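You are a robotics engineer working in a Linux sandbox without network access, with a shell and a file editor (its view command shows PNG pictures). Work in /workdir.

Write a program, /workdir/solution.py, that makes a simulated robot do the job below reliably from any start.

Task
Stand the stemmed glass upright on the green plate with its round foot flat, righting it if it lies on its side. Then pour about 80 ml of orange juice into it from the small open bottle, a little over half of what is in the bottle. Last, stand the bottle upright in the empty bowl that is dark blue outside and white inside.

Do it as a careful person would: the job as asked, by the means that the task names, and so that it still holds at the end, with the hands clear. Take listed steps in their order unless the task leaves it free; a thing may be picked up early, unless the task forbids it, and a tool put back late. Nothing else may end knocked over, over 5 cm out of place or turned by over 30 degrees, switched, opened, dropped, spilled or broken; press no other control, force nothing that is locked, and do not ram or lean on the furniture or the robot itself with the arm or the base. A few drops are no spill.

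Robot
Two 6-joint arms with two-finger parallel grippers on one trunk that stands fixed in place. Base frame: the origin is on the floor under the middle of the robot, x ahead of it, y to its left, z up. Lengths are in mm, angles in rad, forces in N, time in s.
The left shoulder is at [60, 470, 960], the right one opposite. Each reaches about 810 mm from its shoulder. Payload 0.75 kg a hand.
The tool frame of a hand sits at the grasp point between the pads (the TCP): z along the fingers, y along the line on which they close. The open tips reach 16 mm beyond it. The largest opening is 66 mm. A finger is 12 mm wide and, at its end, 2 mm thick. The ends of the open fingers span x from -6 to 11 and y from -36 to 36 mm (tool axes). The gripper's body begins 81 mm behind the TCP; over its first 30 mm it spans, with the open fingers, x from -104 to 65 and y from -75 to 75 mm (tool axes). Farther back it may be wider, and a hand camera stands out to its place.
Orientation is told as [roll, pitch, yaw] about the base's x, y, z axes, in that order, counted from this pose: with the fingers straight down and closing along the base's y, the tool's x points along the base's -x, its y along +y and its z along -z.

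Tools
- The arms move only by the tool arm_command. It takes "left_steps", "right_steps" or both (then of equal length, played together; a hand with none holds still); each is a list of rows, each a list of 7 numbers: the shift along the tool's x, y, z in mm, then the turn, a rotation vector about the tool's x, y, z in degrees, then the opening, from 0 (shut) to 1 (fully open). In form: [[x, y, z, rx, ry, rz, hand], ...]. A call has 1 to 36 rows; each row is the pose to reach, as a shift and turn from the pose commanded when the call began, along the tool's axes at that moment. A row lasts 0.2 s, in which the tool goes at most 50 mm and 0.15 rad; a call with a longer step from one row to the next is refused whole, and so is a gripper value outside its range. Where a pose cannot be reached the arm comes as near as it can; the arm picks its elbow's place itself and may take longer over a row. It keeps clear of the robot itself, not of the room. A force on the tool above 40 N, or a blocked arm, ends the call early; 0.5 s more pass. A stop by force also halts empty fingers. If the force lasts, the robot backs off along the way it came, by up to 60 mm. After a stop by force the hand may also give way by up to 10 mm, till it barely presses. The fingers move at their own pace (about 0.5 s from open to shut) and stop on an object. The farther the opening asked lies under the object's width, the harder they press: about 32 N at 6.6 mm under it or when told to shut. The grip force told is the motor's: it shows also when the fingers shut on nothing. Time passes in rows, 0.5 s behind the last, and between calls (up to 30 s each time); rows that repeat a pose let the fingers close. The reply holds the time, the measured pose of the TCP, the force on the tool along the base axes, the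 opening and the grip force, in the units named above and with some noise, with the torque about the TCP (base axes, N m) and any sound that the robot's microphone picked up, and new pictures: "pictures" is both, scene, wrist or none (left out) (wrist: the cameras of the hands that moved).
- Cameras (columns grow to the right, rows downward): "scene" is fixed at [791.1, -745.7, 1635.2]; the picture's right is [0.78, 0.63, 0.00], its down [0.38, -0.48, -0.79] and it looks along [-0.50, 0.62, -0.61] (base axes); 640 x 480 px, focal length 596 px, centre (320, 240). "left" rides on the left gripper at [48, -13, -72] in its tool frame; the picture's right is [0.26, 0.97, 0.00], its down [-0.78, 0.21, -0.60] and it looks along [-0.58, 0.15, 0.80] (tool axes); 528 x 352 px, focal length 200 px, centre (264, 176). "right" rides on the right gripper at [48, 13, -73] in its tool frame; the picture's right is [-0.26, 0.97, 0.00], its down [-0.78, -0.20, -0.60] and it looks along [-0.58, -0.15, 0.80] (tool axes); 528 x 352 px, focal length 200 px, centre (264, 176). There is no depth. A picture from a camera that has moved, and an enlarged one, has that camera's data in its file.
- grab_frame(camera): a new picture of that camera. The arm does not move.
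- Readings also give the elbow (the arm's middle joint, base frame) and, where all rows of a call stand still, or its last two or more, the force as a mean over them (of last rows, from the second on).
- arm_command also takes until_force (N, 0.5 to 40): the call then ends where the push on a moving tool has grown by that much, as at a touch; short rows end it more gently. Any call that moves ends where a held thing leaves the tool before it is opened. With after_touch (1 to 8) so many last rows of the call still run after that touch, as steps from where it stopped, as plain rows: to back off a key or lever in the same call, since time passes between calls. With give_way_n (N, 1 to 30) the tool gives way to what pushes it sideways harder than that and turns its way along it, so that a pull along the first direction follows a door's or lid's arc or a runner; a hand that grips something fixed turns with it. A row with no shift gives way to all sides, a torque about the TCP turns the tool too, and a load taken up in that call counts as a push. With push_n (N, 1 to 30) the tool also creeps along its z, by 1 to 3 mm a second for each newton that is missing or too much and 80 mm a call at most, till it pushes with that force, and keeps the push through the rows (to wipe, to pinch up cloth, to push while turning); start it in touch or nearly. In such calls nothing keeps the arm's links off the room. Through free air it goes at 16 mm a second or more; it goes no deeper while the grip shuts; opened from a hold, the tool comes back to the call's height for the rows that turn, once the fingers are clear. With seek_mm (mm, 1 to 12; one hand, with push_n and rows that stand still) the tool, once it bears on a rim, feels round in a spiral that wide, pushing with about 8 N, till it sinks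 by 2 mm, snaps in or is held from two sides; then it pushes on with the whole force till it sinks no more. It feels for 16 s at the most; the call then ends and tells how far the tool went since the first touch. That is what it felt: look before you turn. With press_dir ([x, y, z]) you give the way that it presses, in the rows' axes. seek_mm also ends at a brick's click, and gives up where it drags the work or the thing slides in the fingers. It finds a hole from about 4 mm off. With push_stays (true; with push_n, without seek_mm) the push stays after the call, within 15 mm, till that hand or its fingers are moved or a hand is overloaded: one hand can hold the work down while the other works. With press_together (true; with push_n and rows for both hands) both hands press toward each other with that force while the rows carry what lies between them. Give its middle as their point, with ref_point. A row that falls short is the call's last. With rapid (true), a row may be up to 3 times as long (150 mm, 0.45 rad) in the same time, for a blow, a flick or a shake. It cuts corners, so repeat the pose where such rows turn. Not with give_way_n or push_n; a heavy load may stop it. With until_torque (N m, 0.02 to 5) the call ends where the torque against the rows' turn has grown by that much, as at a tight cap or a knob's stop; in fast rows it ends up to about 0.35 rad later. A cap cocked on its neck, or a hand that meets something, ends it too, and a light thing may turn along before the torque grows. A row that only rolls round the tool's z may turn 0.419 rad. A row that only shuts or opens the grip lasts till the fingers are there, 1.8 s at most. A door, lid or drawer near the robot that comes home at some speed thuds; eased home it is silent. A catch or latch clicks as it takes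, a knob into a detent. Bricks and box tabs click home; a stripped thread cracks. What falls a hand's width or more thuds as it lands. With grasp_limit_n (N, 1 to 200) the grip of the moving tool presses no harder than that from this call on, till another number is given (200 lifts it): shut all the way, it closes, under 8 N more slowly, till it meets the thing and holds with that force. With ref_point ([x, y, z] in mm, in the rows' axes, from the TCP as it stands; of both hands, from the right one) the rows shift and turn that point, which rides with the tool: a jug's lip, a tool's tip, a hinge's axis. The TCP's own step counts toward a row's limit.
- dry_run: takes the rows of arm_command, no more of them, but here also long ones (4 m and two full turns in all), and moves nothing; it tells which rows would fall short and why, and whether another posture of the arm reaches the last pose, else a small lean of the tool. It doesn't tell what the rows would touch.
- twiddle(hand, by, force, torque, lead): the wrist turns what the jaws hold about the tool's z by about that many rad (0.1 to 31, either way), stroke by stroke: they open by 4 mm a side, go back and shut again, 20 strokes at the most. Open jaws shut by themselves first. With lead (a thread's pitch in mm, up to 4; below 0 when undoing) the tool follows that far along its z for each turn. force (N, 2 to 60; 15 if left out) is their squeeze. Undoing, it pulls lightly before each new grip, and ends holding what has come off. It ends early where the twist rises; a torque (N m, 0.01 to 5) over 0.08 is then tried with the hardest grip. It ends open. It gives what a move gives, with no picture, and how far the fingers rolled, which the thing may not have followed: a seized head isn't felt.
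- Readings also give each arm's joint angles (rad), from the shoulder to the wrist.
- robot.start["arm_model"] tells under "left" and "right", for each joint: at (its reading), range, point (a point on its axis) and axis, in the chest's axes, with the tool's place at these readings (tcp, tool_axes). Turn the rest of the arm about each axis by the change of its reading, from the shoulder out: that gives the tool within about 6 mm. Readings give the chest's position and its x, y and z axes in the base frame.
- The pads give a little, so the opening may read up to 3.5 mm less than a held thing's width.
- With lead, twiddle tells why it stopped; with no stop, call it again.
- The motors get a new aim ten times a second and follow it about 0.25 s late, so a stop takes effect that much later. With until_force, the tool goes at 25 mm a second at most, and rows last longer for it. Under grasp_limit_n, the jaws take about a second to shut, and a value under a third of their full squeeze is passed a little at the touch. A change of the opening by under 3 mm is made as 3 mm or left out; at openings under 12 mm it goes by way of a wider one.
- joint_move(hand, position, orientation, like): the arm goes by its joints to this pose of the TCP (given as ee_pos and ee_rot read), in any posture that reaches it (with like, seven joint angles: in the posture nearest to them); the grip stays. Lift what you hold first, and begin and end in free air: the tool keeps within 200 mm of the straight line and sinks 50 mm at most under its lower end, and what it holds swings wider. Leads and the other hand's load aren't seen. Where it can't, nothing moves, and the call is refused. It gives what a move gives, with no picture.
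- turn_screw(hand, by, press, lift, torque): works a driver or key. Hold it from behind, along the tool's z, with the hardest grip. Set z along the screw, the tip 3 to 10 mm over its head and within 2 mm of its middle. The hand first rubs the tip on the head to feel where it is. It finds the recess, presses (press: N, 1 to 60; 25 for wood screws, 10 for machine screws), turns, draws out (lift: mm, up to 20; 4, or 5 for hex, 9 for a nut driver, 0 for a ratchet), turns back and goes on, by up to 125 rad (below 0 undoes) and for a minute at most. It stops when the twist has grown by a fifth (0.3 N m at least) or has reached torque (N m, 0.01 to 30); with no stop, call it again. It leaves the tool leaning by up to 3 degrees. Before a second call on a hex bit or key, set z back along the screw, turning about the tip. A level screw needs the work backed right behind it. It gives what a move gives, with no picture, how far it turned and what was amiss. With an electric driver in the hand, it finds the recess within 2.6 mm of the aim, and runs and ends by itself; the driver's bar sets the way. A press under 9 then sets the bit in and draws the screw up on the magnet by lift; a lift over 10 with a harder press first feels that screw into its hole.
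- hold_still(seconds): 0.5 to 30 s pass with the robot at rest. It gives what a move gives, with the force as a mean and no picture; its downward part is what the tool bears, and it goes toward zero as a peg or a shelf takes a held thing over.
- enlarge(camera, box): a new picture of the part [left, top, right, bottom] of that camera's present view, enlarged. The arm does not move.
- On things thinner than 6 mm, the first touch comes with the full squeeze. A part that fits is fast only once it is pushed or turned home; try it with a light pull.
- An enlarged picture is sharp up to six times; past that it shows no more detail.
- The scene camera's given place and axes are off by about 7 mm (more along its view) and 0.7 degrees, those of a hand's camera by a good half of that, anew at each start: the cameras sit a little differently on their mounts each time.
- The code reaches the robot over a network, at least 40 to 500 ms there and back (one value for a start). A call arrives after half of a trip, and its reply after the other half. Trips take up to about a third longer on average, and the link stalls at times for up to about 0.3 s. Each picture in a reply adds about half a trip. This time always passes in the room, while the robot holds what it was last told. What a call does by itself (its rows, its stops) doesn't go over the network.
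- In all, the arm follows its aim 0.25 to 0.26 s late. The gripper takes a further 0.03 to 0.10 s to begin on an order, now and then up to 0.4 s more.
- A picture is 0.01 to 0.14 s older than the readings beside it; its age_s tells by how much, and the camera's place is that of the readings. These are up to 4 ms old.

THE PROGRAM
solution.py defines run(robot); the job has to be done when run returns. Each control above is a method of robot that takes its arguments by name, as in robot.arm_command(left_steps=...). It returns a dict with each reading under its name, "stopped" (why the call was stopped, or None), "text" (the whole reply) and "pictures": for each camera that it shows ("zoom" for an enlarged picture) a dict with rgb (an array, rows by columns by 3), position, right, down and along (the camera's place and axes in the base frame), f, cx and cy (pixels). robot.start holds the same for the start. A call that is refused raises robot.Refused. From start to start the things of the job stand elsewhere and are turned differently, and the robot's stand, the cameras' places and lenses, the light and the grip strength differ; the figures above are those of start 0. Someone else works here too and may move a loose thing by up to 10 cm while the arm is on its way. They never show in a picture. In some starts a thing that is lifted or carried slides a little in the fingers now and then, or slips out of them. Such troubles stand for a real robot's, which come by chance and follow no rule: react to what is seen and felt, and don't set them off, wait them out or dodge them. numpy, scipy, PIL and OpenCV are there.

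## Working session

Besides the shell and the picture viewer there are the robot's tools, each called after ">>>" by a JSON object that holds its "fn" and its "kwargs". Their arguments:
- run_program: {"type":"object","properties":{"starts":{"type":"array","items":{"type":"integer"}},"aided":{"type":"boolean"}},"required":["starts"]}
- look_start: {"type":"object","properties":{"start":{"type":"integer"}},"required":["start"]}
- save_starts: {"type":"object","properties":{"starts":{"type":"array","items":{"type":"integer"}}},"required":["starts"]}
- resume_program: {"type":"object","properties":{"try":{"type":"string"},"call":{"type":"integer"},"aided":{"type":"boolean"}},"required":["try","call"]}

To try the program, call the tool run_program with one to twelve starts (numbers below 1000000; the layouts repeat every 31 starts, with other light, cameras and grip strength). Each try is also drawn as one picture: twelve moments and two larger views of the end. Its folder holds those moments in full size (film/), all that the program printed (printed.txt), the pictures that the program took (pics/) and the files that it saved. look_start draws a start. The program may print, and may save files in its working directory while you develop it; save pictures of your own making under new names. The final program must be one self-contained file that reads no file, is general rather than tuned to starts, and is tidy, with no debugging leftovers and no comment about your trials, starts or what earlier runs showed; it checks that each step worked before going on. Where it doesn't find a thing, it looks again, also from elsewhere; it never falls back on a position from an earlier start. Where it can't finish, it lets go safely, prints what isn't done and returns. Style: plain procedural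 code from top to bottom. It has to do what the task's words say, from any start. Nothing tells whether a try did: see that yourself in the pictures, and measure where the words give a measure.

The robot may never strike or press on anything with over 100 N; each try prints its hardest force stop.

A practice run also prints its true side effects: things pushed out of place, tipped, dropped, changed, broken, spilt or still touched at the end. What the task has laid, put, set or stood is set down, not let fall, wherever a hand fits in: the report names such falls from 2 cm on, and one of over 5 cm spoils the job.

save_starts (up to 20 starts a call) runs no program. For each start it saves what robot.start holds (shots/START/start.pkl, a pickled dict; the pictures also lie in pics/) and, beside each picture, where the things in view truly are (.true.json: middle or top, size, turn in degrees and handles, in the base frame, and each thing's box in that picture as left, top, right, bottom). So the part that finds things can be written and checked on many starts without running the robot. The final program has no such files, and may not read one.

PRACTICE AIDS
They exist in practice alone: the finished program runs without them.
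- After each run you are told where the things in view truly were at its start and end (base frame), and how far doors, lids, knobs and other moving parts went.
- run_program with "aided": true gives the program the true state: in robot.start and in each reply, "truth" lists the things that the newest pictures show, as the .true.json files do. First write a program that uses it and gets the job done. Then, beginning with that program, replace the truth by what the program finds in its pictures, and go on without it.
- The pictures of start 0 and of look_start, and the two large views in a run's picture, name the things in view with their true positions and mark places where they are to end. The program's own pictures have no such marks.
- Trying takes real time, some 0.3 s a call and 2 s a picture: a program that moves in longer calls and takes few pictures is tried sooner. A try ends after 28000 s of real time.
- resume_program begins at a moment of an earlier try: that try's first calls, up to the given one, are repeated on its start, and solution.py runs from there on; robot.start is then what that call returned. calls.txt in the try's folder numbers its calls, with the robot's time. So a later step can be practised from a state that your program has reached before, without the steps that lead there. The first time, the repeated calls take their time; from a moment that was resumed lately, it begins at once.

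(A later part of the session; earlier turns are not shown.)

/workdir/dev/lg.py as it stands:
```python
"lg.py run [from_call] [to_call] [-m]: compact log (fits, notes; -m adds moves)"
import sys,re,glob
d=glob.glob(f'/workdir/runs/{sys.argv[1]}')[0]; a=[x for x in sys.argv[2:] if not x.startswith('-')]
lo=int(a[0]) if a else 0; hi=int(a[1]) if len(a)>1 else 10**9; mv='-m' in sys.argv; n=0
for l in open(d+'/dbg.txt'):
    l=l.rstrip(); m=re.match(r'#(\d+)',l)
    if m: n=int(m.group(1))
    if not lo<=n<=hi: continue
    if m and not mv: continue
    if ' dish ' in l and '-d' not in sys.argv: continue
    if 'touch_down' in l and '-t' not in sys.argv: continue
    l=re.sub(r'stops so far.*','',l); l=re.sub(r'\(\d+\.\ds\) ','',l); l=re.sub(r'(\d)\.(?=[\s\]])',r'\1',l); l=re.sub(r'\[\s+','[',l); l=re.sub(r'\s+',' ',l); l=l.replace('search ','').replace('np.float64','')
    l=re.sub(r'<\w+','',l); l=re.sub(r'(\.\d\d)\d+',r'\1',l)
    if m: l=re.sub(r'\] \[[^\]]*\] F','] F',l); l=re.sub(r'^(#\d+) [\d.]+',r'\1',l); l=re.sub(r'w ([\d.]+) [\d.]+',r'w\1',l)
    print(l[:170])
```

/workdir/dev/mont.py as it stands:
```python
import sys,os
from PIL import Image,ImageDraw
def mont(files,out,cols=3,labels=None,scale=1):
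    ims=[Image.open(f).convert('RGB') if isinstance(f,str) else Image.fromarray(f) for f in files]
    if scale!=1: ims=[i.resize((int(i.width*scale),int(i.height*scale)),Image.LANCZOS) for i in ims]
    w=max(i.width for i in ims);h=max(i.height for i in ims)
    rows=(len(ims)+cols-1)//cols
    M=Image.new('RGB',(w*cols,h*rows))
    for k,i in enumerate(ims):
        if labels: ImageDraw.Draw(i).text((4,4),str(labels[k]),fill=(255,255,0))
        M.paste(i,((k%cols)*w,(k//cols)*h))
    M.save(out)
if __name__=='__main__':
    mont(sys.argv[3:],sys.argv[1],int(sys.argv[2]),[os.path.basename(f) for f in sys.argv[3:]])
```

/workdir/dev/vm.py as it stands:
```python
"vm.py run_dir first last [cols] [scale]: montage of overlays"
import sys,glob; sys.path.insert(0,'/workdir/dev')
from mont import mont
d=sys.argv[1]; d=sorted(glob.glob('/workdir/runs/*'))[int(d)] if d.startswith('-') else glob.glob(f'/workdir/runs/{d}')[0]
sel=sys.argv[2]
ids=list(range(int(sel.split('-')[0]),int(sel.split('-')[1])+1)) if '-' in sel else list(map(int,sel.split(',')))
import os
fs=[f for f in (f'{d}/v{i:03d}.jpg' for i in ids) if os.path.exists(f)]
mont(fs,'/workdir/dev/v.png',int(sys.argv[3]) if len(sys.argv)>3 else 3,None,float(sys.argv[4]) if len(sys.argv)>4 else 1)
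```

>>> {"fn": "run_program", "kwargs": {"starts": [21,22,23,24,26,27,28,29,30], "aided": true}}

```text
start 21: the program ran to its end; ended at 412 s after 234 calls; force stops 0; side effects: none; picture: runs/037_start21/film.png
truly, at the start (base frame, mm): coupe glass middle [481.0, -440.0, 957.0], turned -108.0 degrees; side plate middle [437.0, -279.0, 910.0], turned 13.0 degrees; juice bottle middle [410.0, 170.0, 964.0], turned 162.0 degrees; cereal bowl middle [515.0, 10.0, 934.0], turned -90.0 degrees; lid middle [480.0, -580.0, 1007.0], turned -90.0 degrees; tea tin middle [480.0, -580.0, 956.0], turned -90.0 degrees; tea towel middle [483.0, 720.0, 903.0], its own corners [[369.0, 553.0, 901.0], [374.0, 555.0, 903.0], [373.0, 562.0, 904.0], [373.0, 566.0, 906.0]], 27% lying open
truly, at the end (base frame, mm): coupe glass middle [438.0, -281.0, 983.0], turned -163.0 degrees; side plate middle [437.0, -279.0, 910.0], turned 13.0 degrees; juice bottle middle [516.0, 11.0, 972.0], turned 134.0 degrees; cereal bowl middle [515.0, 10.0, 934.0], turned -90.0 degrees; lid middle [480.0, -580.0, 1007.0], turned -90.0 degrees; bottle cap middle [570.0, 190.0, 908.0], turned -90.0 degrees; tea tin middle [480.0, -580.0, 956.0], turned -90.0 degrees
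truly, parts that move: spray rocker turns from 12 (shut) to 0 (open) degrees: 0 at the start, 0 to 0 on the way, 0 at the end; spray head slides from 0 (shut) to 150 (open) mm: -0 at the start, -0 to -0 on the way, -0 at the end; pause button slides from 3 (shut) to 0 (open) mm: -0 at the start, -0 to -0 on the way, -0 at the end; strainer knob slides from 0 (shut) to 4 (open) mm: 0 at the start, 0 to 0 on the way, 0 at the end
Done: the glass stands on the plate with about 80 ml in it, the bottle in the bowl.

start 22: the program ran to its end; ended at 361 s after 215 calls; force stops 0; side effects: none; picture: runs/037_start22/film.png
truly, at the start (base frame, mm): coupe glass middle [417.0, -382.0, 948.0], turned -160.0 degrees; side plate middle [448.0, -170.0, 910.0], turned -87.0 degrees; juice bottle middle [347.0, 163.0, 964.0], turned -85.0 degrees; cereal bowl middle [467.0, 106.0, 934.0], turned -94.0 degrees; lid middle [430.0, -530.0, 1007.0], turned -90.0 degrees; tea tin middle [430.0, -530.0, 956.0], turned -90.0 degrees; bottle cap middle [520.0, 240.0, 908.0], turned -90.0 degrees; tea towel middle [433.0, 770.0, 903.0], its own corners [[319.0, 603.0, 901.0], [324.0, 605.0, 903.0], [323.0, 612.0, 904.0], [323.0, 616.0, 906.0]], 27% lying open; slice of bread middle [666.0, 507.0, 926.0]; slice of bread middle [664.0, 510.0, 913.0]; bread plate middle [665.0, 510.0, 910.0], turned -90.0 degrees
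truly, at the end (base frame, mm): coupe glass middle [450.0, -170.0, 983.0], turned -160.0 degrees; side plate middle [448.0, -170.0, 910.0], turned -87.0 degrees; juice bottle middle [470.0, 106.0, 972.0], turned -41.0 degrees; cereal bowl middle [467.0, 106.0, 934.0], turned -94.0 degrees; lid middle [430.0, -530.0, 1007.0], turned -90.0 degrees; bottle cap middle [520.0, 240.0, 908.0], turned -90.0 degrees; tea tin middle [430.0, -530.0, 956.0], turned -90.0 degrees
truly, parts that move: spray rocker turns from 12 (shut) to 0 (open) degrees: 0 at the start, 0 to 0 on the way, 0 at the end; spray head slides from 0 (shut) to 150 (open) mm: -0 at the start, -0 to -0 on the way, -0 at the end
Done: the glass stands on the plate with about 83 ml in it, the bottle in the bowl.

start 23: the program ran to its end; ended at 381 s after 212 calls; force stops 0; side effects: spilled 17 ml or g; something was spilt; picture: runs/037_start23/film.png
truly, at the start (base frame, mm): coupe glass middle [430.0, -394.0, 957.0], turned -72.0 degrees; side plate middle [474.0, -238.0, 910.0], turned -71.0 degrees; juice bottle middle [471.0, 180.0, 964.0], turned -175.0 degrees; cereal bowl middle [365.0, 42.0, 934.0], turned -83.0 degrees; lid middle [430.0, -530.0, 1007.0], turned -90.0 degrees; tea tin middle [430.0, -530.0, 956.0], turned -90.0 degrees; bottle cap middle [520.0, 240.0, 908.0], turned -90.0 degrees; tea towel middle [433.0, 770.0, 903.0], its own corners [[319.0, 603.0, 901.0], [324.0, 605.0, 903.0], [323.0, 612.0, 904.0], [323.0, 616.0, 906.0]], 27% lying open; slice of bread middle [666.0, 507.0, 926.0]; slice of bread middle [664.0, 510.0, 913.0]; bread plate middle [665.0, 510.0, 910.0], turned -90.0 degrees; sponge middle [675.0, -522.0, 914.0]
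truly, at the end (base frame, mm): coupe glass middle [448.0, -252.0, 959.0], turned 120.0 degrees; side plate middle [476.0, -237.0, 910.0], turned -72.0 degrees; juice bottle middle [366.0, 41.0, 972.0], turned 126.0 degrees; cereal bowl middle [365.0, 42.0, 934.0], turned -83.0 degrees; lid middle [430.0, -530.0, 1007.0], turned -90.0 degrees; bottle cap middle [520.0, 240.0, 908.0], turned -90.0 degrees; tea tin middle [430.0, -530.0, 956.0], turned -90.0 degrees
truly, parts that move: spray rocker turns from 12 (shut) to 0 (open) degrees: 0 at the start, 0 to 0 on the way, 0 at the end; pause button slides from 3 (shut) to 0 (open) mm: -0 at the start, -0 to -0 on the way, -0 at the end; spray head slides from 0 (shut) to 150 (open) mm: -0 at the start, -0 to -0 on the way, -0 at the end; strainer knob slides from 0 (shut) to 4 (open) mm: 0 at the start, 0 to 0 on the way, 0 at the end; toaster browning dial turns from 0 (shut) to 250 (open) degrees: 100 at the start, 100 to 100 on the way, 100 at the end
Done: the glass stands on the plate with about 77 ml in it, the bottle in the bowl.

start 24: the program ran to its end; ended at 285 s after 162 calls; force stops 6, the hardest at 56 N; side effects: bottle tipped; spilled 89 ml or g; bottle was dropped, not set down; something was spilt; picture: runs/037_start24/film.png
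truly, at the start (base frame, mm): coupe glass middle [524.0, -362.0, 952.0], turned -116.0 degrees; side plate middle [522.0, -250.0, 910.0], turned 133.0 degrees; juice bottle middle [478.0, 195.0, 964.0], turned -38.0 degrees; cereal bowl middle [478.0, -11.0, 934.0], turned -6.0 degrees; lid middle [530.0, -530.0, 1007.0], turned -90.0 degrees; tea tin middle [530.0, -530.0, 956.0], turned -90.0 degrees
truly, at the end (base frame, mm): coupe glass middle [524.0, -251.0, 983.0], turned -146.0 degrees; side plate middle [522.0, -250.0, 910.0], turned 133.0 degrees; juice bottle middle [244.0, 188.0, 24.0], turned 43.0 degrees; cereal bowl middle [478.0, -11.0, 934.0], turned -6.0 degrees; lid middle [530.0, -530.0, 1007.0], turned -90.0 degrees
truly, parts that move: spray rocker turns from 12 (shut) to 0 (open) degrees: 0 at the start, 0 to 0 on the way, 0 at the end; spray head slides from 0 (shut) to 150 (open) mm: -0 at the start, -0 to -0 on the way, -0 at the end; pause button slides from 3 (shut) to 0 (open) mm: -0 at the start, -0 to -0 on the way, -0 at the end
While pouring the juice: the left arm did not get through: stopped in row 6 (left hand): the force on the tool passed its limit at 56 N (the readings are from after the stop) (hand on the other arm); the commanded pose is now the measured one.
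While drawing back, the left arm did not get through: stopped in row 6 (left hand): the force on the tool passed its limit at 55 N (the readings are from after the stop) (hand on the other arm); the commanded pose is now the measured one.
While drawing back, the right arm did not get through: stopped (right hand): the force on the tool passed its limit at 40 N (the readings are from after the stop) (hand on the other arm); the commanded pose is now the measured one.
While pouring the juice: the right arm did not get through: stopped (right hand): the force on the tool passed its limit at 47 N (the readings are from after the stop) (hand on the other arm); the commanded pose is now the measured one.
While drawing back, the left arm did not get through: stopped in row 6 (left hand): the force on the tool passed its limit at 49 N (the readings are from after the stop) (hand on the other arm); the commanded pose is now the measured one.
While drawing back, the right arm did not get through: stopped (right hand): the force on the tool passed its limit at 46 N (the readings are from after the stop) (hand on the other arm); the commanded pose is now the measured one.
While pouring the juice: the bottle has slipped out.
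While pouring the juice: the bottle was not found.
Not done: pouring the juice, standing the bottle in the bowl. About 0 ml are poured.

start 26: the program ran to its end; ended at 513 s after 269 calls; force stops 0; side effects: none; picture: runs/037_start26/film.png
truly, at the start (base frame, mm): coupe glass middle [473.0, -342.0, 956.0], turned -133.0 degrees; side plate middle [467.0, -166.0, 910.0], turned -24.0 degrees; juice bottle middle [476.0, 267.0, 964.0], turned 129.0 degrees; cereal bowl middle [496.0, 122.0, 934.0], turned -176.0 degrees; lid middle [480.0, -480.0, 1007.0], turned -90.0 degrees; tea tin middle [480.0, -480.0, 956.0], turned -90.0 degrees; bottle cap middle [570.0, 290.0, 908.0], turned -90.0 degrees
truly, at the end (base frame, mm): coupe glass middle [469.0, -163.0, 983.0], turned -173.0 degrees; side plate middle [467.0, -166.0, 910.0], turned -24.0 degrees; juice bottle middle [498.0, 119.0, 972.0], turned 140.0 degrees; cereal bowl middle [496.0, 122.0, 934.0], turned -176.0 degrees; lid middle [479.0, -480.0, 1007.0], turned -90.0 degrees; tea tin middle [479.0, -480.0, 956.0], turned -90.0 degrees; bottle cap middle [570.0, 290.0, 908.0], turned -90.0 degrees
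truly, parts that move: spray rocker turns from 12 (shut) to 0 (open) degrees: 0 at the start, 0 to 0 on the way, 0 at the end; spray head slides from 0 (shut) to 150 (open) mm: -0 at the start, -0 to -0 on the way, -0 at the end; toaster browning dial turns from 0 (shut) to 250 (open) degrees: 100 at the start, 100 to 100 on the way, 100 at the end; top drawer slides from 0 (shut) to 475 (open) mm: 0 at the start, 0 to 0 on the way, 0 at the end
While standing the glass on the plate: the glass has pivoted too far in the fingers.
Done: the glass stands on the plate with about 79 ml in it, the bottle in the bowl.

start 27: the program ran to its end; ended at 393 s after 228 calls; force stops 0; side effects: none; picture: runs/037_start27/film.png
truly, at the start (base frame, mm): coupe glass middle [417.0, -382.0, 948.0], turned -160.0 degrees; side plate middle [410.0, -180.0, 910.0], turned -10.0 degrees; juice bottle middle [411.0, 209.0, 964.0], turned -40.0 degrees; cereal bowl middle [425.0, 48.0, 934.0], turned 164.0 degrees; lid middle [430.0, -530.0, 1007.0], turned -90.0 degrees; tea tin middle [430.0, -530.0, 956.0], turned -90.0 degrees; bottle cap middle [520.0, 240.0, 908.0], turned -90.0 degrees; tea towel middle [433.0, 770.0, 903.0], its own corners [[319.0, 603.0, 901.0], [324.0, 605.0, 903.0], [323.0, 612.0, 904.0], [323.0, 616.0, 906.0]], 27% lying open; slice of bread middle [666.0, 507.0, 926.0]; slice of bread middle [664.0, 510.0, 913.0]; bread plate middle [665.0, 510.0, 910.0], turned -90.0 degrees
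truly, at the end (base frame, mm): coupe glass middle [413.0, -182.0, 983.0], turned -158.0 degrees; side plate middle [410.0, -180.0, 910.0], turned -10.0 degrees; juice bottle middle [427.0, 47.0, 972.0], turned -51.0 degrees; cereal bowl middle [425.0, 48.0, 934.0], turned 164.0 degrees; lid middle [430.0, -530.0, 1007.0], turned -90.0 degrees; bottle cap middle [520.0, 240.0, 908.0], turned -90.0 degrees; tea tin middle [430.0, -530.0, 956.0], turned -90.0 degrees
truly, parts that move: spray rocker turns from 12 (shut) to 0 (open) degrees: 0 at the start, 0 to 0 on the way, 0 at the end; spray head slides from 0 (shut) to 150 (open) mm: -0 at the start, -0 to -0 on the way, -0 at the end; pause button slides from 3 (shut) to 0 (open) mm: -0 at the start, -0 to -0 on the way, -0 at the end; toaster browning dial turns from 0 (shut) to 250 (open) degrees: 100 at the start, 100 to 100 on the way, 100 at the end
Done: the glass stands on the plate with about 78 ml in it, the bottle in the bowl.

start 28: the program ran to its end; ended at 392 s after 269 calls; force stops 0; side effects: none; picture: runs/037_start28/film.png
truly, at the start (base frame, mm): coupe glass middle [467.0, -332.0, 948.0], turned -160.0 degrees; side plate middle [484.0, -102.0, 910.0], turned -98.0 degrees; juice bottle middle [380.0, 278.0, 964.0], turned 71.0 degrees; cereal bowl middle [537.0, 133.0, 934.0], turned -113.0 degrees; lid middle [480.0, -480.0, 1007.0], turned -90.0 degrees; tea tin middle [480.0, -480.0, 956.0], turned -90.0 degrees; bottle cap middle [570.0, 290.0, 908.0], turned -90.0 degrees
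truly, at the end (base frame, mm): coupe glass middle [481.0, -101.0, 983.0], turned -153.0 degrees; side plate middle [484.0, -102.0, 910.0], turned -98.0 degrees; juice bottle middle [537.0, 133.0, 974.0], turned 58.0 degrees; cereal bowl middle [537.0, 133.0, 934.0], turned -113.0 degrees; lid middle [480.0, -480.0, 1007.0], turned -90.0 degrees; tea tin middle [480.0, -480.0, 956.0], turned -90.0 degrees; bottle cap middle [570.0, 290.0, 908.0], turned -90.0 degrees
truly, parts that move: spray rocker turns from 12 (shut) to 0 (open) degrees: 0 at the start, 0 to 0 on the way, 0 at the end; spray head slides from 0 (shut) to 150 (open) mm: -0 at the start, -0 to -0 on the way, -0 at the end; pause button slides from 3 (shut) to 0 (open) mm: -0 at the start, -0 to -0 on the way, -0 at the end; strainer knob slides from 0 (shut) to 4 (open) mm: 0 at the start, 0 to 0 on the way, 0 at the end
Done: the glass stands on the plate with about 77 ml in it, the bottle in the bowl.

start 29: the program ran to its end; ended at 402 s after 235 calls; force stops 0; side effects: none; picture: runs/037_start29/film.png
truly, at the start (base frame, mm): coupe glass middle [477.0, -335.0, 948.0], turned -132.0 degrees; side plate middle [480.0, -149.0, 910.0], turned -91.0 degrees; juice bottle middle [463.0, 266.0, 964.0], turned 61.0 degrees; cereal bowl middle [538.0, 96.0, 934.0], turned 105.0 degrees; lid middle [480.0, -480.0, 1007.0], turned -90.0 degrees; tea tin middle [480.0, -480.0, 956.0], turned -90.0 degrees; bottle cap middle [570.0, 290.0, 908.0], turned -90.0 degrees
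truly, at the end (base frame, mm): coupe glass middle [482.0, -148.0, 983.0], turned -153.0 degrees; side plate middle [480.0, -149.0, 910.0], turned -91.0 degrees; juice bottle middle [536.0, 94.0, 972.0], turned 52.0 degrees; cereal bowl middle [538.0, 96.0, 934.0], turned 105.0 degrees; lid middle [480.0, -480.0, 1007.0], turned -90.0 degrees; bottle cap middle [570.0, 290.0, 908.0], turned -90.0 degrees
truly, parts that move: spray rocker turns from 12 (shut) to 0 (open) degrees: 0 at the start, 0 to 0 on the way, 0 at the end; spray head slides from 0 (shut) to 150 (open) mm: -0 at the start, -0 to -0 on the way, -0 at the end; toaster browning dial turns from 0 (shut) to 250 (open) degrees: 100 at the start, 100 to 100 on the way, 100 at the end; top drawer slides from 0 (shut) to 475 (open) mm: 0 at the start, 0 to 0 on the way, 0 at the end; pause button slides from 3 (shut) to 0 (open) mm: -0 at the start, -0 to -0 on the way, -0 at the end; tap spout turns from -29 (shut) to 75 (open) degrees: -29.3 at the start, -29.3 to -29.3 on the way, -29.3 at the end; strainer knob slides from 0 (shut) to 4 (open) mm: 0 at the start, 0 to 0 on the way, 0 at the end
Done: the glass stands on the plate with about 79 ml in it, the bottle in the bowl.

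start 30: the program ran to its end; ended at 345 s after 201 calls; force stops 0; side effects: none; picture: runs/037_start30/film.png
truly, at the start (base frame, mm): coupe glass middle [467.0, -332.0, 948.0], turned -160.0 degrees; side plate middle [496.0, -109.0, 910.0], turned 0.0 degrees; juice bottle middle [395.0, 305.0, 964.0], turned -139.0 degrees; cereal bowl middle [467.0, 130.0, 934.0], turned -115.0 degrees; lid middle [480.0, -480.0, 1007.0], turned -90.0 degrees; tea tin middle [480.0, -480.0, 956.0], turned -90.0 degrees; bottle cap middle [570.0, 290.0, 908.0], turned -90.0 degrees
truly, at the end (base frame, mm): coupe glass middle [499.0, -111.0, 983.0], turned -157.0 degrees; side plate middle [496.0, -109.0, 910.0], turned 0.0 degrees; juice bottle middle [465.0, 128.0, 972.0], turned -131.0 degrees; cereal bowl middle [467.0, 130.0, 934.0], turned -115.0 degrees; lid middle [480.0, -480.0, 1007.0], turned -90.0 degrees; tea tin middle [480.0, -480.0, 956.0], turned -90.0 degrees; bottle cap middle [570.0, 290.0, 908.0], turned -90.0 degrees
truly, parts that move: spray rocker turns from 12 (shut) to 0 (open) degrees: 0 at the start, 0 to 0 on the way, 0 at the end; spray head slides from 0 (shut) to 150 (open) mm: -0 at the start, -0 to -0 on the way, -0 at the end; strainer knob slides from 0 (shut) to 4 (open) mm: 0 at the start, 0 to 0 on the way, 0 at the end; top drawer slides from 0 (shut) to 475 (open) mm: 0 at the start, 0 to 0 on the way, 0 at the end
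Done: the glass stands on the plate with about 81 ml in it, the bottle in the bowl.
```

```bash
cd /workdir; grep -h FINAL runs/037*/dbg.txt | cut -c1-150; echo; python dev/lg.py 037_start23 60 400 | grep -v -e SLIDE -e note_slide | cut -c1-140; echo; python dev/lg.py 037_start24 70 135 -m | cut -c1-150
```

```text
   FINAL level 34.1 -> 70.2 ml (own 79.7) m 0.46 [516.0, 11.0, 972.0] tilt 0 [515.0, 10.0, 934.0] tilt 0
   FINAL level 28.5 -> 81.5 ml (own 82.8) m 0.45 [470.0, 106.0, 972.0] tilt 0 [467.0, 106.0, 934.0] tilt 0
   FINAL level 24.5 -> 89.3 ml (own 77.2) m 0.42 [366.0, 41.0, 972.0] tilt 0 [365.0, 42.0, 934.0] tilt 0
   FINAL level 32.5 -> 76.0 ml (own 79.3) m 0.54 [498.0, 119.0, 972.0] tilt 0 [496.0, 122.0, 934.0] tilt 0
   FINAL level 31.4 -> 77.3 ml (own 77.6) m 0.45 [427.0, 47.0, 972.0] tilt 0 [425.0, 48.0, 934.0] tilt 0
   FINAL level 33.8 -> 76.6 ml (own 77.2) m 0.47 [537.0, 133.0, 974.0] tilt 5 [537.0, 133.0, 934.0] tilt 0
   FINAL level 28.4 -> 82.2 ml (own 78.6) m 0.40 [536.0, 94.0, 972.0] tilt 0 [538.0, 96.0, 934.0] tilt 0
   FINAL level 29.9 -> 81.5 ml (own 80.9) m 0.42 [465.0, 128.0, 972.0] tilt 0 [467.0, 130.0, 934.0] tilt 0

 v22 take bottle [469.8 167.9 903.6] tilt 3.0 az 135 yaw 6.0 level 71.0 m 0.76 off [-4 -10 4]
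 v23 take bottle [469 168.4 902.6] tilt 3.1 az 132 yaw 4.6 level 71.0 m 0.70 off [-4 -9 2]
 OPEN v24 juice bottle [471.0, 180.0, 964.0] tilt 0 plate [474.0, -238.0, 910.0] tilt 0 bowl [365.0, 42.0, 934.0] tilt 0
 SHUT v25 juice bottle [472.0, 179.0, 964.0] tilt 0 plate [474.0, -238.0, 910.0] tilt 0 bowl [365.0, 42.0, 934.0] tilt 0
 v26 pass_bottle bottle [223.1 76.8 1035.6] tilt 6.1 az -37 yaw 83.6 level 77.8 m 0.95 off [24 10 11]
 v27 take bottle [217.7 64 1037.7] tilt 6.4 az -39 yaw 79.8 level 71.2 m 0.97 off [18 -3 11]
 v28 take bottle [217.5 63.6 1036.8] tilt 6.7 az -44 yaw 74.1 level 71.2 m 0.96 off [18 -5 9]
 OPEN v29 juice bottle [204.0, 63.0, 1091.0] tilt 3 plate [474.0, -238.0, 910.0] tilt 0 bowl [365.0, 42.0, 934.0] tilt 0
 SHUT v30 juice bottle [205.0, 63.0, 1091.0] tilt 3 plate [474.0, -238.0, 910.0] tilt 0 bowl [365.0, 42.0, 934.0] tilt 0
 v33 glass_on_plate glass [490.3 -241.4 906 ] tilt 0.1 az 161 yaw 0.0 level 71.2 m 0.37 off [16 -8 0]
 v35 steer bottle [370 -223 1104.8] tilt 4.0 az 163 yaw 42.1 level 71.4 m 0.81 off [14 -12 1]
 v37 steer bottle [369.3 -216.3 1065.3] tilt 1.0 az -131 yaw 44.2 level 71.0 m 0.75 off [14 -11 0]
 v38 measure_juice bottle [369.2 -216.7 1064.7] tilt 1.0 az -134 yaw 45.6 level 71.1 m 0.77 off [13 -12 1]
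 POURED 0.0 level 71.1 full 0.0 tcp in thing [0.9 0 33.9] dip 2.6
 v41 steer bottle [370 -213.3 1064.1] tilt 5.2 az -109 yaw 39.0 level 70.9 m 0.75 off [13 -13 -0]
 v43 steer bottle [384.8 -212.8 1060.5] tilt 6.2 az -139 yaw 39.0 level 70.9 m 0.70 off [13 -13 0]
 v44 measure_juice bottle [385 -212.2 1061.6] tilt 6.1 az -137 yaw 40.0 level 70.6 m 0.69 off [13 -13 0]
 POURED 0.0 level 71.0 full 0.0 tcp in thing [2.5 0 38.7] dip 8.7
 TIPPED v47 read 73.7 true 69 mouth-glass [5.5 5.7 67.1]
 v48 measure_juice bottle [389.8 -209.9 1055.1] tilt 5.9 az -139 yaw 39.4 level 71.0 m 0.69 off [13 -13 -1]
 POURED 0.0 level 71.0 full 71.0 tcp in thing [2.5 0 38.7] dip 8.7
 TIPPED v51 read 82.8 true 78 mouth-glass [5.9 4.4 55.3]
 v52 measure_juice bottle [393.8 -208.5 1053.9] tilt 10.9 az -158 yaw 42.6 level 61.1 m 0.75 off [14 -8 2]
 POURED 18.9 level 61.1 full 71.0 tcp in thing [2.5 0 38.7] dip 8.7
 v55 steer bottle [393.8 -206.1 1053 ] tilt 14.0 az -139 yaw 32.7 level 61.6 m 0.69 off [14 -11 0]
 v57 steer bottle [402.9 -214.7 1056.7] tilt 17.0 az -141 yaw 38.0 level 62.5 m 0.70 off [13 -15 -1]
 v58 measure_juice bottle [402.7 -215 1056.1] tilt 16.9 az -140 yaw 38.7 level 62.5 m 0.70 off [14 -15 -2]
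 POURED 16.3 level 62.5 full 71.0 tcp in thing [5.4 0 43 ] dip 18.0
 TIPPED v61 read 91.9 true 87 mouth-glass [30.1 3.4 70.1]
 v62 measure_juice bottle [405 -209.3 1049.2] tilt 15.9 az -140 yaw 39.6 level 30.8 m 0.64 off [14 -12 -0]
 POURED 77.2 level 30.8 full 71.0 tcp in thing [5.4 0 43 ] dip 18.0
 v66 pass_bottle bottle [202.8 54.6 1039.9] tilt 4.9 az 174 yaw 1.8 level 30.8 m 0.78 off [3 -9 2]
 v67 take bottle [197.1 54.8 1042 ] tilt 3.4 az 155 yaw 85.5 level 30.8 m 0.70 off [-0 -9 4]
 v68 take bottle [198.4 57.6 1041.7] tilt 5.0 az 168 yaw 87.3 level 30.8 m 0.67 off [-1 -6 3]
 OPEN v69 juice bottle [194.0, 65.0, 1102.0] tilt 6 plate [476.0, -237.0, 910.0] tilt 0 bowl [365.0, 42.0, 934.0] tilt 0
 SHUT v70 juice bottle [195.0, 65.0, 1101.0] tilt 6 plate [476.0, -237.0, 910.0] tilt 0 bowl [365.0, 42.0, 934.0] tilt 0
 HELD bottle tcp in thing [-0.2 0 85.7] dip 51.4 lean 0.0
 v72 steer bottle [354.5 53.1 996.1] tilt 1.5 az 179 yaw 30.3 level 30.8 m 0.69 off [-7 17 -1]
 v74 steer bottle [354.8 54.9 938.3] tilt 0.8 az 109 yaw 34.1 level 30.8 m 0.53 off [-10 15 -2]
 ABOVE v75 juice bottle [364.0, 43.0, 983.0] tilt 0 plate [476.0, -237.0, 910.0] tilt 0 bowl [365.0, 42.0, 934.0] tilt 0
 DOWN v76 juice bottle [366.0, 41.0, 972.0] tilt 0 plate [476.0, -237.0, 910.0] tilt 0 bowl [365.0, 42.0, 934.0] tilt 0
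 touch -2.2 aim [-0.2 1.3 -2.9]
 v78 stand_bottle bottle [360.9 64.7 908 ] tilt 0.7 az -41 yaw 36.0 level 20.9 m 0.40 off [-5 23 -0]
!! Done: the glass stands on the plate with about 77 ml in it, the bottle in the bowl.
 v79 bottle [361.2 28.3 906.3] tilt 0.1 az -22 yaw 37.6 level 24.5 m 0.42 off [-5 -13 -2]
 FINAL level 24.5 -> 89.3 ml (own 77.2) m 0.42 [366.0, 41.0, 972.0] tilt 0 [365.0, 42.0, 934.0] tilt 0

#71 take l at [436.6 221 1028.5] err [-3 -0.3 -2.5] F [-4 1 4] w66.0 q4,5 -0.05 0.64
#72 settle l at [437.9 221.8 1028.3] err [-4.7 0.2 -5.3] F [-10 5 -2] w66.0 q4,5 -0.04 0.63
 v28 take bottle [485.3 193.6 886.2] tilt 4.7 az -152 yaw 41.3 level 81.8 m 0.60 off [3 -4 -14]
#75 take l at [452.9 211.8 994.4] err [-5.2 1.4 -7.1] F [-13 6 -3] w66.0 q4,5 0.27 0.57
#76 settle l at [458.6 210.4 1001.6] err [-4.8 1.4 -7 ] F [-15 6 -2] w66.0 q4,5 0.28 0.57
 v29 take bottle [488.4 192.3 883.4] tilt 5.5 az -148 yaw 42.0 level 81.8 m 0.57 off [5 -6 -17]
#79 settle l at [482 189.8 962.6] err [-4.3 2.9 -7 ] F [-14 9 -3] w66.0 q4,5 0.30 0.48
 OPEN v30 juice bottle [478.0, 195.0, 964.0] tilt 0 plate [522.0, -250.0, 910.0] tilt 0 bowl [478.0, -11.0, 934.0] tilt 0
#81 set_grip l at [482.4 189 963.2] err [-3.9 2.1 -6.4] F [-12 7 -1] w48.8 q4,5 0.29 0.48
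 SHUT v31 juice bottle [480.0, 197.0, 964.0] tilt 0 plate [522.0, -250.0, 910.0] tilt 0 bowl [478.0, -11.0, 934.0] tilt 0
#83 lift l at [489.4 185.1 1101.7] err [3.1 -1.8 -27.9] F [-1 1 -12] w48.8 q4,5 0.16 0.98
#84 move_joints l at [206.1 56.2 1113.3] err [6 -4.9 -16.2] F [7 -15 4] w48.8 q4,5 0.37 1.10
#85 move_joints r at [195.9 -76.4 1061.5] err [0.5 -3.5 -6.2] F [-7 -10 1] w66.0 q4,5 -0.64 -0.83
 v32 pass_bottle bottle [207.3 75 1050.6] tilt 6.3 az -19 yaw 3.3 level 76.5 m 0.94 off [10 9 0]
#88 take r at [213.8 -12.7 1075.1] err [-2.2 -1.6 -8.8] F [-10 -10 1] w66.0 q4,5 -0.90 -0.86
#89 settle r at [215.5 -10.4 1081.4] err [-2.7 -1 -11.3] F [-6 -8 0] w66.0 q4,5 -0.90 -0.86
 v33 take bottle [205.3 68.2 1053.9] tilt 6.2 az -22 yaw 89.7 level 81.5 m 0.93 off [9 1 3]
#92 take r at [207.8 18.5 1078.2] err [-0.8 -2.3 -9.2] F [-5 -14 -0] w66.0 q4,5 -0.73 -0.75
#93 settle r at [209 21.5 1085.1] err [-0.5 -1.6 -11.5] F [-5 -11 -1] w66.0 q4,5 -0.73 -0.74
 v34 take bottle [205 67.8 1054.2] tilt 6.3 az -26 yaw 85.6 level 81.5 m 0.89 off [8 -0 3]
#96 settle r at [208.5 65.5 1089 ] err [-0.4 -2 -10 ] F [-5 -13 1] w66.0 q4,5 -0.68 -0.68
 OPEN v35 juice bottle [202.0, 66.0, 1115.0] tilt 6 plate [522.0, -250.0, 910.0] tilt 0 bowl [478.0, -11.0, 934.0] tilt 0
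#98 set_grip r at [207.9 66.7 1089.9] err [-1 -0.8 -9.1] F [-3 -7 3] w49.2 q4,5 -0.69 -0.68
 SHUT v36 juice bottle [203.0, 67.0, 1116.0] tilt 6 plate [522.0, -250.0, 910.0] tilt 0 bowl [478.0, -11.0, 934.0] tilt 0
#100 withdraw l at [202.2 60.3 1118.4] err [2.1 -0.8 -19.1] F [-5 8 -17] w49.9 q4,5 0.37 1.12 heard: thud, thud
#101 glide_in_reach l at [197.7 64 1136.5] err [-8.8 -70.7 -113.6] F [6 -4 13] w40.5 q4,5 0.39 1.20 stopped in row 6 (left hand): the force on the too
!! While pouring the juice: the left arm did not get through: stopped in row 6 (left hand): the force on the tool passed its limit at 56 N (the readin
#103 withdraw l at [197 63.9 1139.8] err [-0.7 -0.1 -12.3] F [-8 11 -19] w42.1 q4,5 0.38 1.24 
#104 glide_in_reach l at [193.6 65.4 1157.6] err [-15.6 -67.4 -110.1] F [6 -5 14] w33.4 q4,5 0.39 1.32 stopped in row 6 (left hand): the force on the 
!! While drawing back, the left arm did not get through: stopped in row 6 (left hand): the force on the tool passed its limit at 55 N (the readings ar
#105 glide_in_reach r at [200.5 76.2 1139.1] err [-8.4 8.7 -10.9] F [0 -4 -21] w31.1 q4,5 -1.19 -0.45 
#106 move_joints r at [200.5 70.6 1135.2] err [-29.5 330.6 -34.8] F [-8 -15 -6] w31.5 q4,5 -1.11 -0.45 stopped (right hand): the force on the tool pas
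!! While drawing back, the right arm did not get through: stopped (right hand): the force on the tool passed its limit at 40 N (the readings are from 
 v37 note_slide bottle [197.9 91.1 1087.6] tilt 11.2 az -64 yaw 89.7 level 83.9 m 0.26 off [-41 -108 1126]
 SLIDE False tcp in thing [-0.6 0 35 ] dip 2.2 -> seen [-11.3 1.3 51 ] dip 16.1
#109 move_joints r at [204.9 60.7 1133.9] err [-199.5 279.1 -26.1] F [-6 -4 -7] w31.5 q4,5 -0.94 -0.44 stopped (right hand): the force on the tool pas
!! While pouring the juice: the right arm did not get through: stopped (right hand): the force on the tool passed its limit at 47 N (the readings are 
#111 withdraw l at [198.6 62.6 1167.8] err [5 -2.8 -6.5] F [-10 8 -24] w23.7 q4,5 0.37 1.32 
#112 glide_in_reach l at [193.9 64 1181.1] err [-15 -67.3 -110.3] F [7 -8 16] w9.7 q4,5 0.40 1.40 stopped in row 6 (left hand): the force on the tool 
!! While drawing back, the left arm did not get through: stopped in row 6 (left hand): the force on the tool passed its limit at 49 N (the readings ar
#113 glide_in_reach r at [199.7 70 1154.2] err [-5.2 9.3 4.2] F [-1 -10 -11] w7.6 q4,5 -1.06 -0.43 
#114 move_joints r at [214 35.7 1177.7] err [-16 295.7 7.7] F [-1 -39 1] w0.0 q4,5 -0.94 -0.40 stopped (right hand): the force on the tool passed its 
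!! While drawing back, the right arm did not get through: stopped (right hand): the force on the tool passed its limit at 46 N (the readings are from 
 v38 note_slide bottle [215.6 43.9 1154.5] tilt 5.6 az 76 yaw 85.9 level 80.4 m 0.16 off [-27 -138 1194]
 SLIDE False tcp in thing [-0.6 0 35 ] dip 2.2 -> seen [-2.9 -0.5 25.8] dip -4.3
#117 move_joints r at [407.7 -213.3 1149.2] err [3.3 5.1 -10.8] F [12 9 1] w0.0 q4,5 0.00 -0.28 
!! While pouring the juice: the bottle has slipped out.
#119 withdraw l at [195.4 68.5 1194 ] err [1.5 4.5 -1.5] F [-7 13 -14] w66.0 q4,5 0.39 1.44 
#120 glide_in_reach l at [206.3 118.3 1282.3] err [0.3 4.5 -0.7] F [-11 12 -22] w66.0 q4,5 0.45 1.79 
#121 move_joints l at [231 297 1166.9] err [1 -3 -3.1] F [6 -7 11] w66.0 q4,5 0.00 1.43 
#122 withdraw r at [406.7 -216 1148.7] err [2.3 2.4 -19.3] F [1 3 -10] w66.0 q4,5 -0.02 -0.25 
#123 glide_in_reach r at [310.3 -286.4 1186 ] err [2.8 2.7 -4.2] F [10 7 5] w66.0 q4,5 -0.01 0.03 
#124 move_joints r at [233.1 -258.4 1166.7] err [3.1 1.6 -3.3] F [6 7 7] w66.0 q4,5 -0.01 -0.20 
 v39 seek_bottle bottle [654.3 -263.3 913.9] tilt 5.7 az -172 yaw 89.5 level 82.6 m 0.23 off [404 -452 954]
 v40 seek_bottle bottle [660.6 -260.3 849.8] tilt 5.6 az -177 yaw 89.1 level 63.5 m 0.26 off [410 -449 889]
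 v41 seek_bottle bottle [657.5 -202.2 871.3] tilt 5.0 az -176 yaw 89.8 level 90.9 m 0.24 off [408 -391 911]
 v42 seek_bottle bottle [654.7 -144.6 900 ] tilt 5.5 az -176 yaw 89.9 level 79.8 m 0.25 off [405 -333 940]
#130 move_joints l at [363.5 273 1209.4] err [-1.2 -0.5 -5.6] F [-12 6 -16] w66.0 q4,5 0.14 1.71 
 v43 seek_bottle bottle [613.1 290.1 923.2] tilt 6.1 az 108 yaw 86.6 level 78.4 m 0.26 off [367 109 963]
 v44 seek_bottle bottle [407 106.7 904.6] tilt 0.4 az 90 yaw 85.3 level 62.2 m 0.23 off [163 -81 945]
 v45 seek_bottle bottle [798.7 381.5 891.7] tilt 5.1 az -179 yaw 6.3 level 84.1 m 0.25 off [549 193 931]
 v46 seek_bottle bottle [787.9 333.4 924.2] tilt 3.6 az 31 yaw 75.5 level 76.9 m 0.23 off [547 148 964]
```

```bash
cd /workdir; python dev/lg.py 037_start23 118 175 -m | grep -v -e "v.. note_slide" | cut -c1-140; python dev/vm.py 037_start23 51,57,59,61,62,63 3 0.8
```

```text
#118 tip r at [441.7 -164.9 1102.4] err [-0 -0.8 -10.1] F [-6 -4 -1] w47.6 q4,5 0.01 -0.49
#119 tip r at [441.9 -164.7 1103.2] err [0.2 -0.6 -9.3] F [-3 -1 -1] w47.6 q4,5 0.01 -0.49
 TIPPED v47 read 73.7 true 69 mouth-glass [5.5 5.7 67.1]
#122 tip r at [441 -162.8 1102.6] err [-0.7 1.3 -9.9] F [-2 1 -0] w47.6 q4,5 -0.01 -0.49
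#123 pour r at [383.7 -210.6 1099 ] err [3.9 3.5 -12.8] F [12 9 -5] w47.6 q4,5 -0.01 -0.47
 v48 measure_juice bottle [389.8 -209.9 1055.1] tilt 5.9 az -139 yaw 39.4 level 71.0 m 0.69 off [13 -13 -1]
 POURED 0.0 level 71.0 full 71.0 tcp in thing [2.5 0 38.7] dip 8.7
 SLIDE False tcp in thing [2.5 0 38.7] dip 8.7 -> seen [4.3 0.2 39.8] dip 6.7
#128 settle r at [435.8 -169.3 1104.9] err [-0.8 -1.7 -11.1] F [-9 -8 -2] w47.6 q4,5 0.01 -0.48
#129 settle r at [438.4 -163.8 1102.9] err [-2.5 -1 -11.5] F [-11 -7 -2] w47.6 q4,5 -0.01 -0.48
#130 tip r at [439.8 -163.3 1104.3] err [-1.1 -0.5 -10.1] F [-8 -5 -2] w47.6 q4,5 -0.00 -0.49
#131 tip r at [440 -162.1 1105.6] err [-0.9 0.7 -8.8] F [-6 -2 -2] w47.6 q4,5 -0.01 -0.49
#132 tip r at [440.9 -162.9 1105.4] err [-0 -0.1 -9 ] F [-2 -1 2] w47.6 q4,5 0.01 -0.49
 TIPPED v51 read 82.8 true 78 mouth-glass [5.9 4.4 55.3]
#135 tip r at [440.5 -162.3 1105 ] err [-0.4 0.5 -9.4] F [-5 -2 -1] w47.6 q4,5 -0.01 -0.49
#136 pour r at [383.6 -212.2 1099.2] err [3.8 1.9 -12.6] F [13 8 -4] w47.6 q4,5 0.01 -0.47
 v52 measure_juice bottle [393.8 -208.5 1053.9] tilt 10.9 az -158 yaw 42.6 level 61.1 m 0.75 off [14 -8 2]
 POURED 18.9 level 61.1 full 71.0 tcp in thing [2.5 0 38.7] dip 8.7
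 SLIDE True tcp in thing [2.5 0 38.7] dip 8.7 -> seen [5.4 0.8 43 ] dip 18.0
 v55 steer bottle [393.8 -206.1 1053 ] tilt 14.0 az -139 yaw 32.7 level 61.6 m 0.69 off [14 -11 0]
#142 settle r at [387.9 -218.7 1106.8] err [0.9 2.3 -8.8] F [5 5 3] w47.6 q4,5 -0.01 -0.51
#143 settle r at [389.3 -220.6 1107.2] err [-0.4 0.9 -4.1] F [-1 -1 3] w47.6 q4,5 -0.01 -0.51
#144 settle r at [390.2 -219.7 1104.5] err [-0.8 0.4 -2.2] F [-0 0 5] w47.6 q4,5 -0.01 -0.52
 v57 steer bottle [402.9 -214.7 1056.7] tilt 17.0 az -141 yaw 38.0 level 62.5 m 0.70 off [13 -15 -1]
 v58 measure_juice bottle [402.7 -215 1056.1] tilt 16.9 az -140 yaw 38.7 level 62.5 m 0.70 off [14 -15 -2]
 POURED 16.3 level 62.5 full 71.0 tcp in thing [5.4 0 43 ] dip 18.0
 SLIDE False tcp in thing [5.4 0 43 ] dip 18.0 -> seen [5.3 0.5 43 ] dip 17.9
#151 settle r at [452.1 -168.2 1098.1] err [-0.6 -2.3 -9.3] F [-10 -10 -3] w47.6 q4,5 0.01 -0.50
#152 settle r at [451.8 -164.7 1101.4] err [-0.4 -1.8 -12.4] F [-8 -7 -4] w47.6 q4,5 0.00 -0.49
#153 tip r at [447.7 -163.7 1136.5] err [-4.5 -0.8 22.7] F [-7 -3 20] w47.6 q4,5 -0.01 -0.51
#154 tip r at [447.2 -162.8 1138.6] err [-5 0.1 24.8] F [-8 -3 23] w47.6 q4,5 -0.02 -0.51
#155 tip r at [445.5 -161.4 1140.6] err [-6.7 1.5 26.8] F [-7 -2 22] w47.2 q4,5 0.00 -0.50
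 TIPPED v61 read 91.9 true 87 mouth-glass [30.1 3.4 70.1]
#158 tip r at [451.8 -162.1 1108.8] err [-0.4 0.8 -5 ] F [-1 0 4] w47.2 q4,5 -0.01 -0.49
#159 pour r at [393.4 -217 1094.2] err [2.4 3.1 -12.5] F [10 10 -4] w47.2 q4,5 -0.00 -0.52
 v62 measure_juice bottle [405 -209.3 1049.2] tilt 15.9 az -140 yaw 39.6 level 30.8 m 0.64 off [14 -12 -0]
 POURED 77.2 level 30.8 full 71.0 tcp in thing [5.4 0 43 ] dip 18.0
 SLIDE False tcp in thing [5.4 0 43 ] dip 18.0 -> seen [5.2 0.6 43 ] dip 18.1
#163 move_joints l at [232.2 298.3 1166.9] err [2.2 -1.7 -3.1] F [7 -4 10] w65.5 q4,5 0.00 1.43
#164 pour r at [393.5 -217.6 1147.7] err [2.5 2.5 -19 ] F [2 2 -11] w47.2 q4,5 -0.03 -0.29
#166 move_joints r at [202.6 62.9 1083.3] err [2.1 -2.5 -9.7] F [-5 -13 -2] w47.2 q4,5 -1.51 -0.25
 SLIDE False tcp in thing [5.4 0 43 ] dip 18.0 -> seen [5.5 0.9 43.1] dip 17.5
#169 move_joints l at [210.7 142.4 1221.4] err [2.1 1.9 -6.2] F [-6 8 -13] w65.5 q4,5 0.44 1.45
 v66 pass_bottle bottle [202.8 54.6 1039.9] tilt 4.9 az 174 yaw 1.8 level 30.8 m 0.78 off [3 -9 2]
#172 take l at [191.1 104.2 1180.4] err [2.9 -4.1 -10.3] F [6 -12 10] w65.5 q4,5 0.20 1.21
#173 settle l at [188.2 107.9 1190.8] err [3 -4.5 -10.2] F [5 -10 9] w65.5 q4,5 0.20 1.19
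 v67 take bottle [197.1 54.8 1042 ] tilt 3.4 az 155 yaw 85.5 level 30.8 m 0.70 off [-0 -9 4]
```

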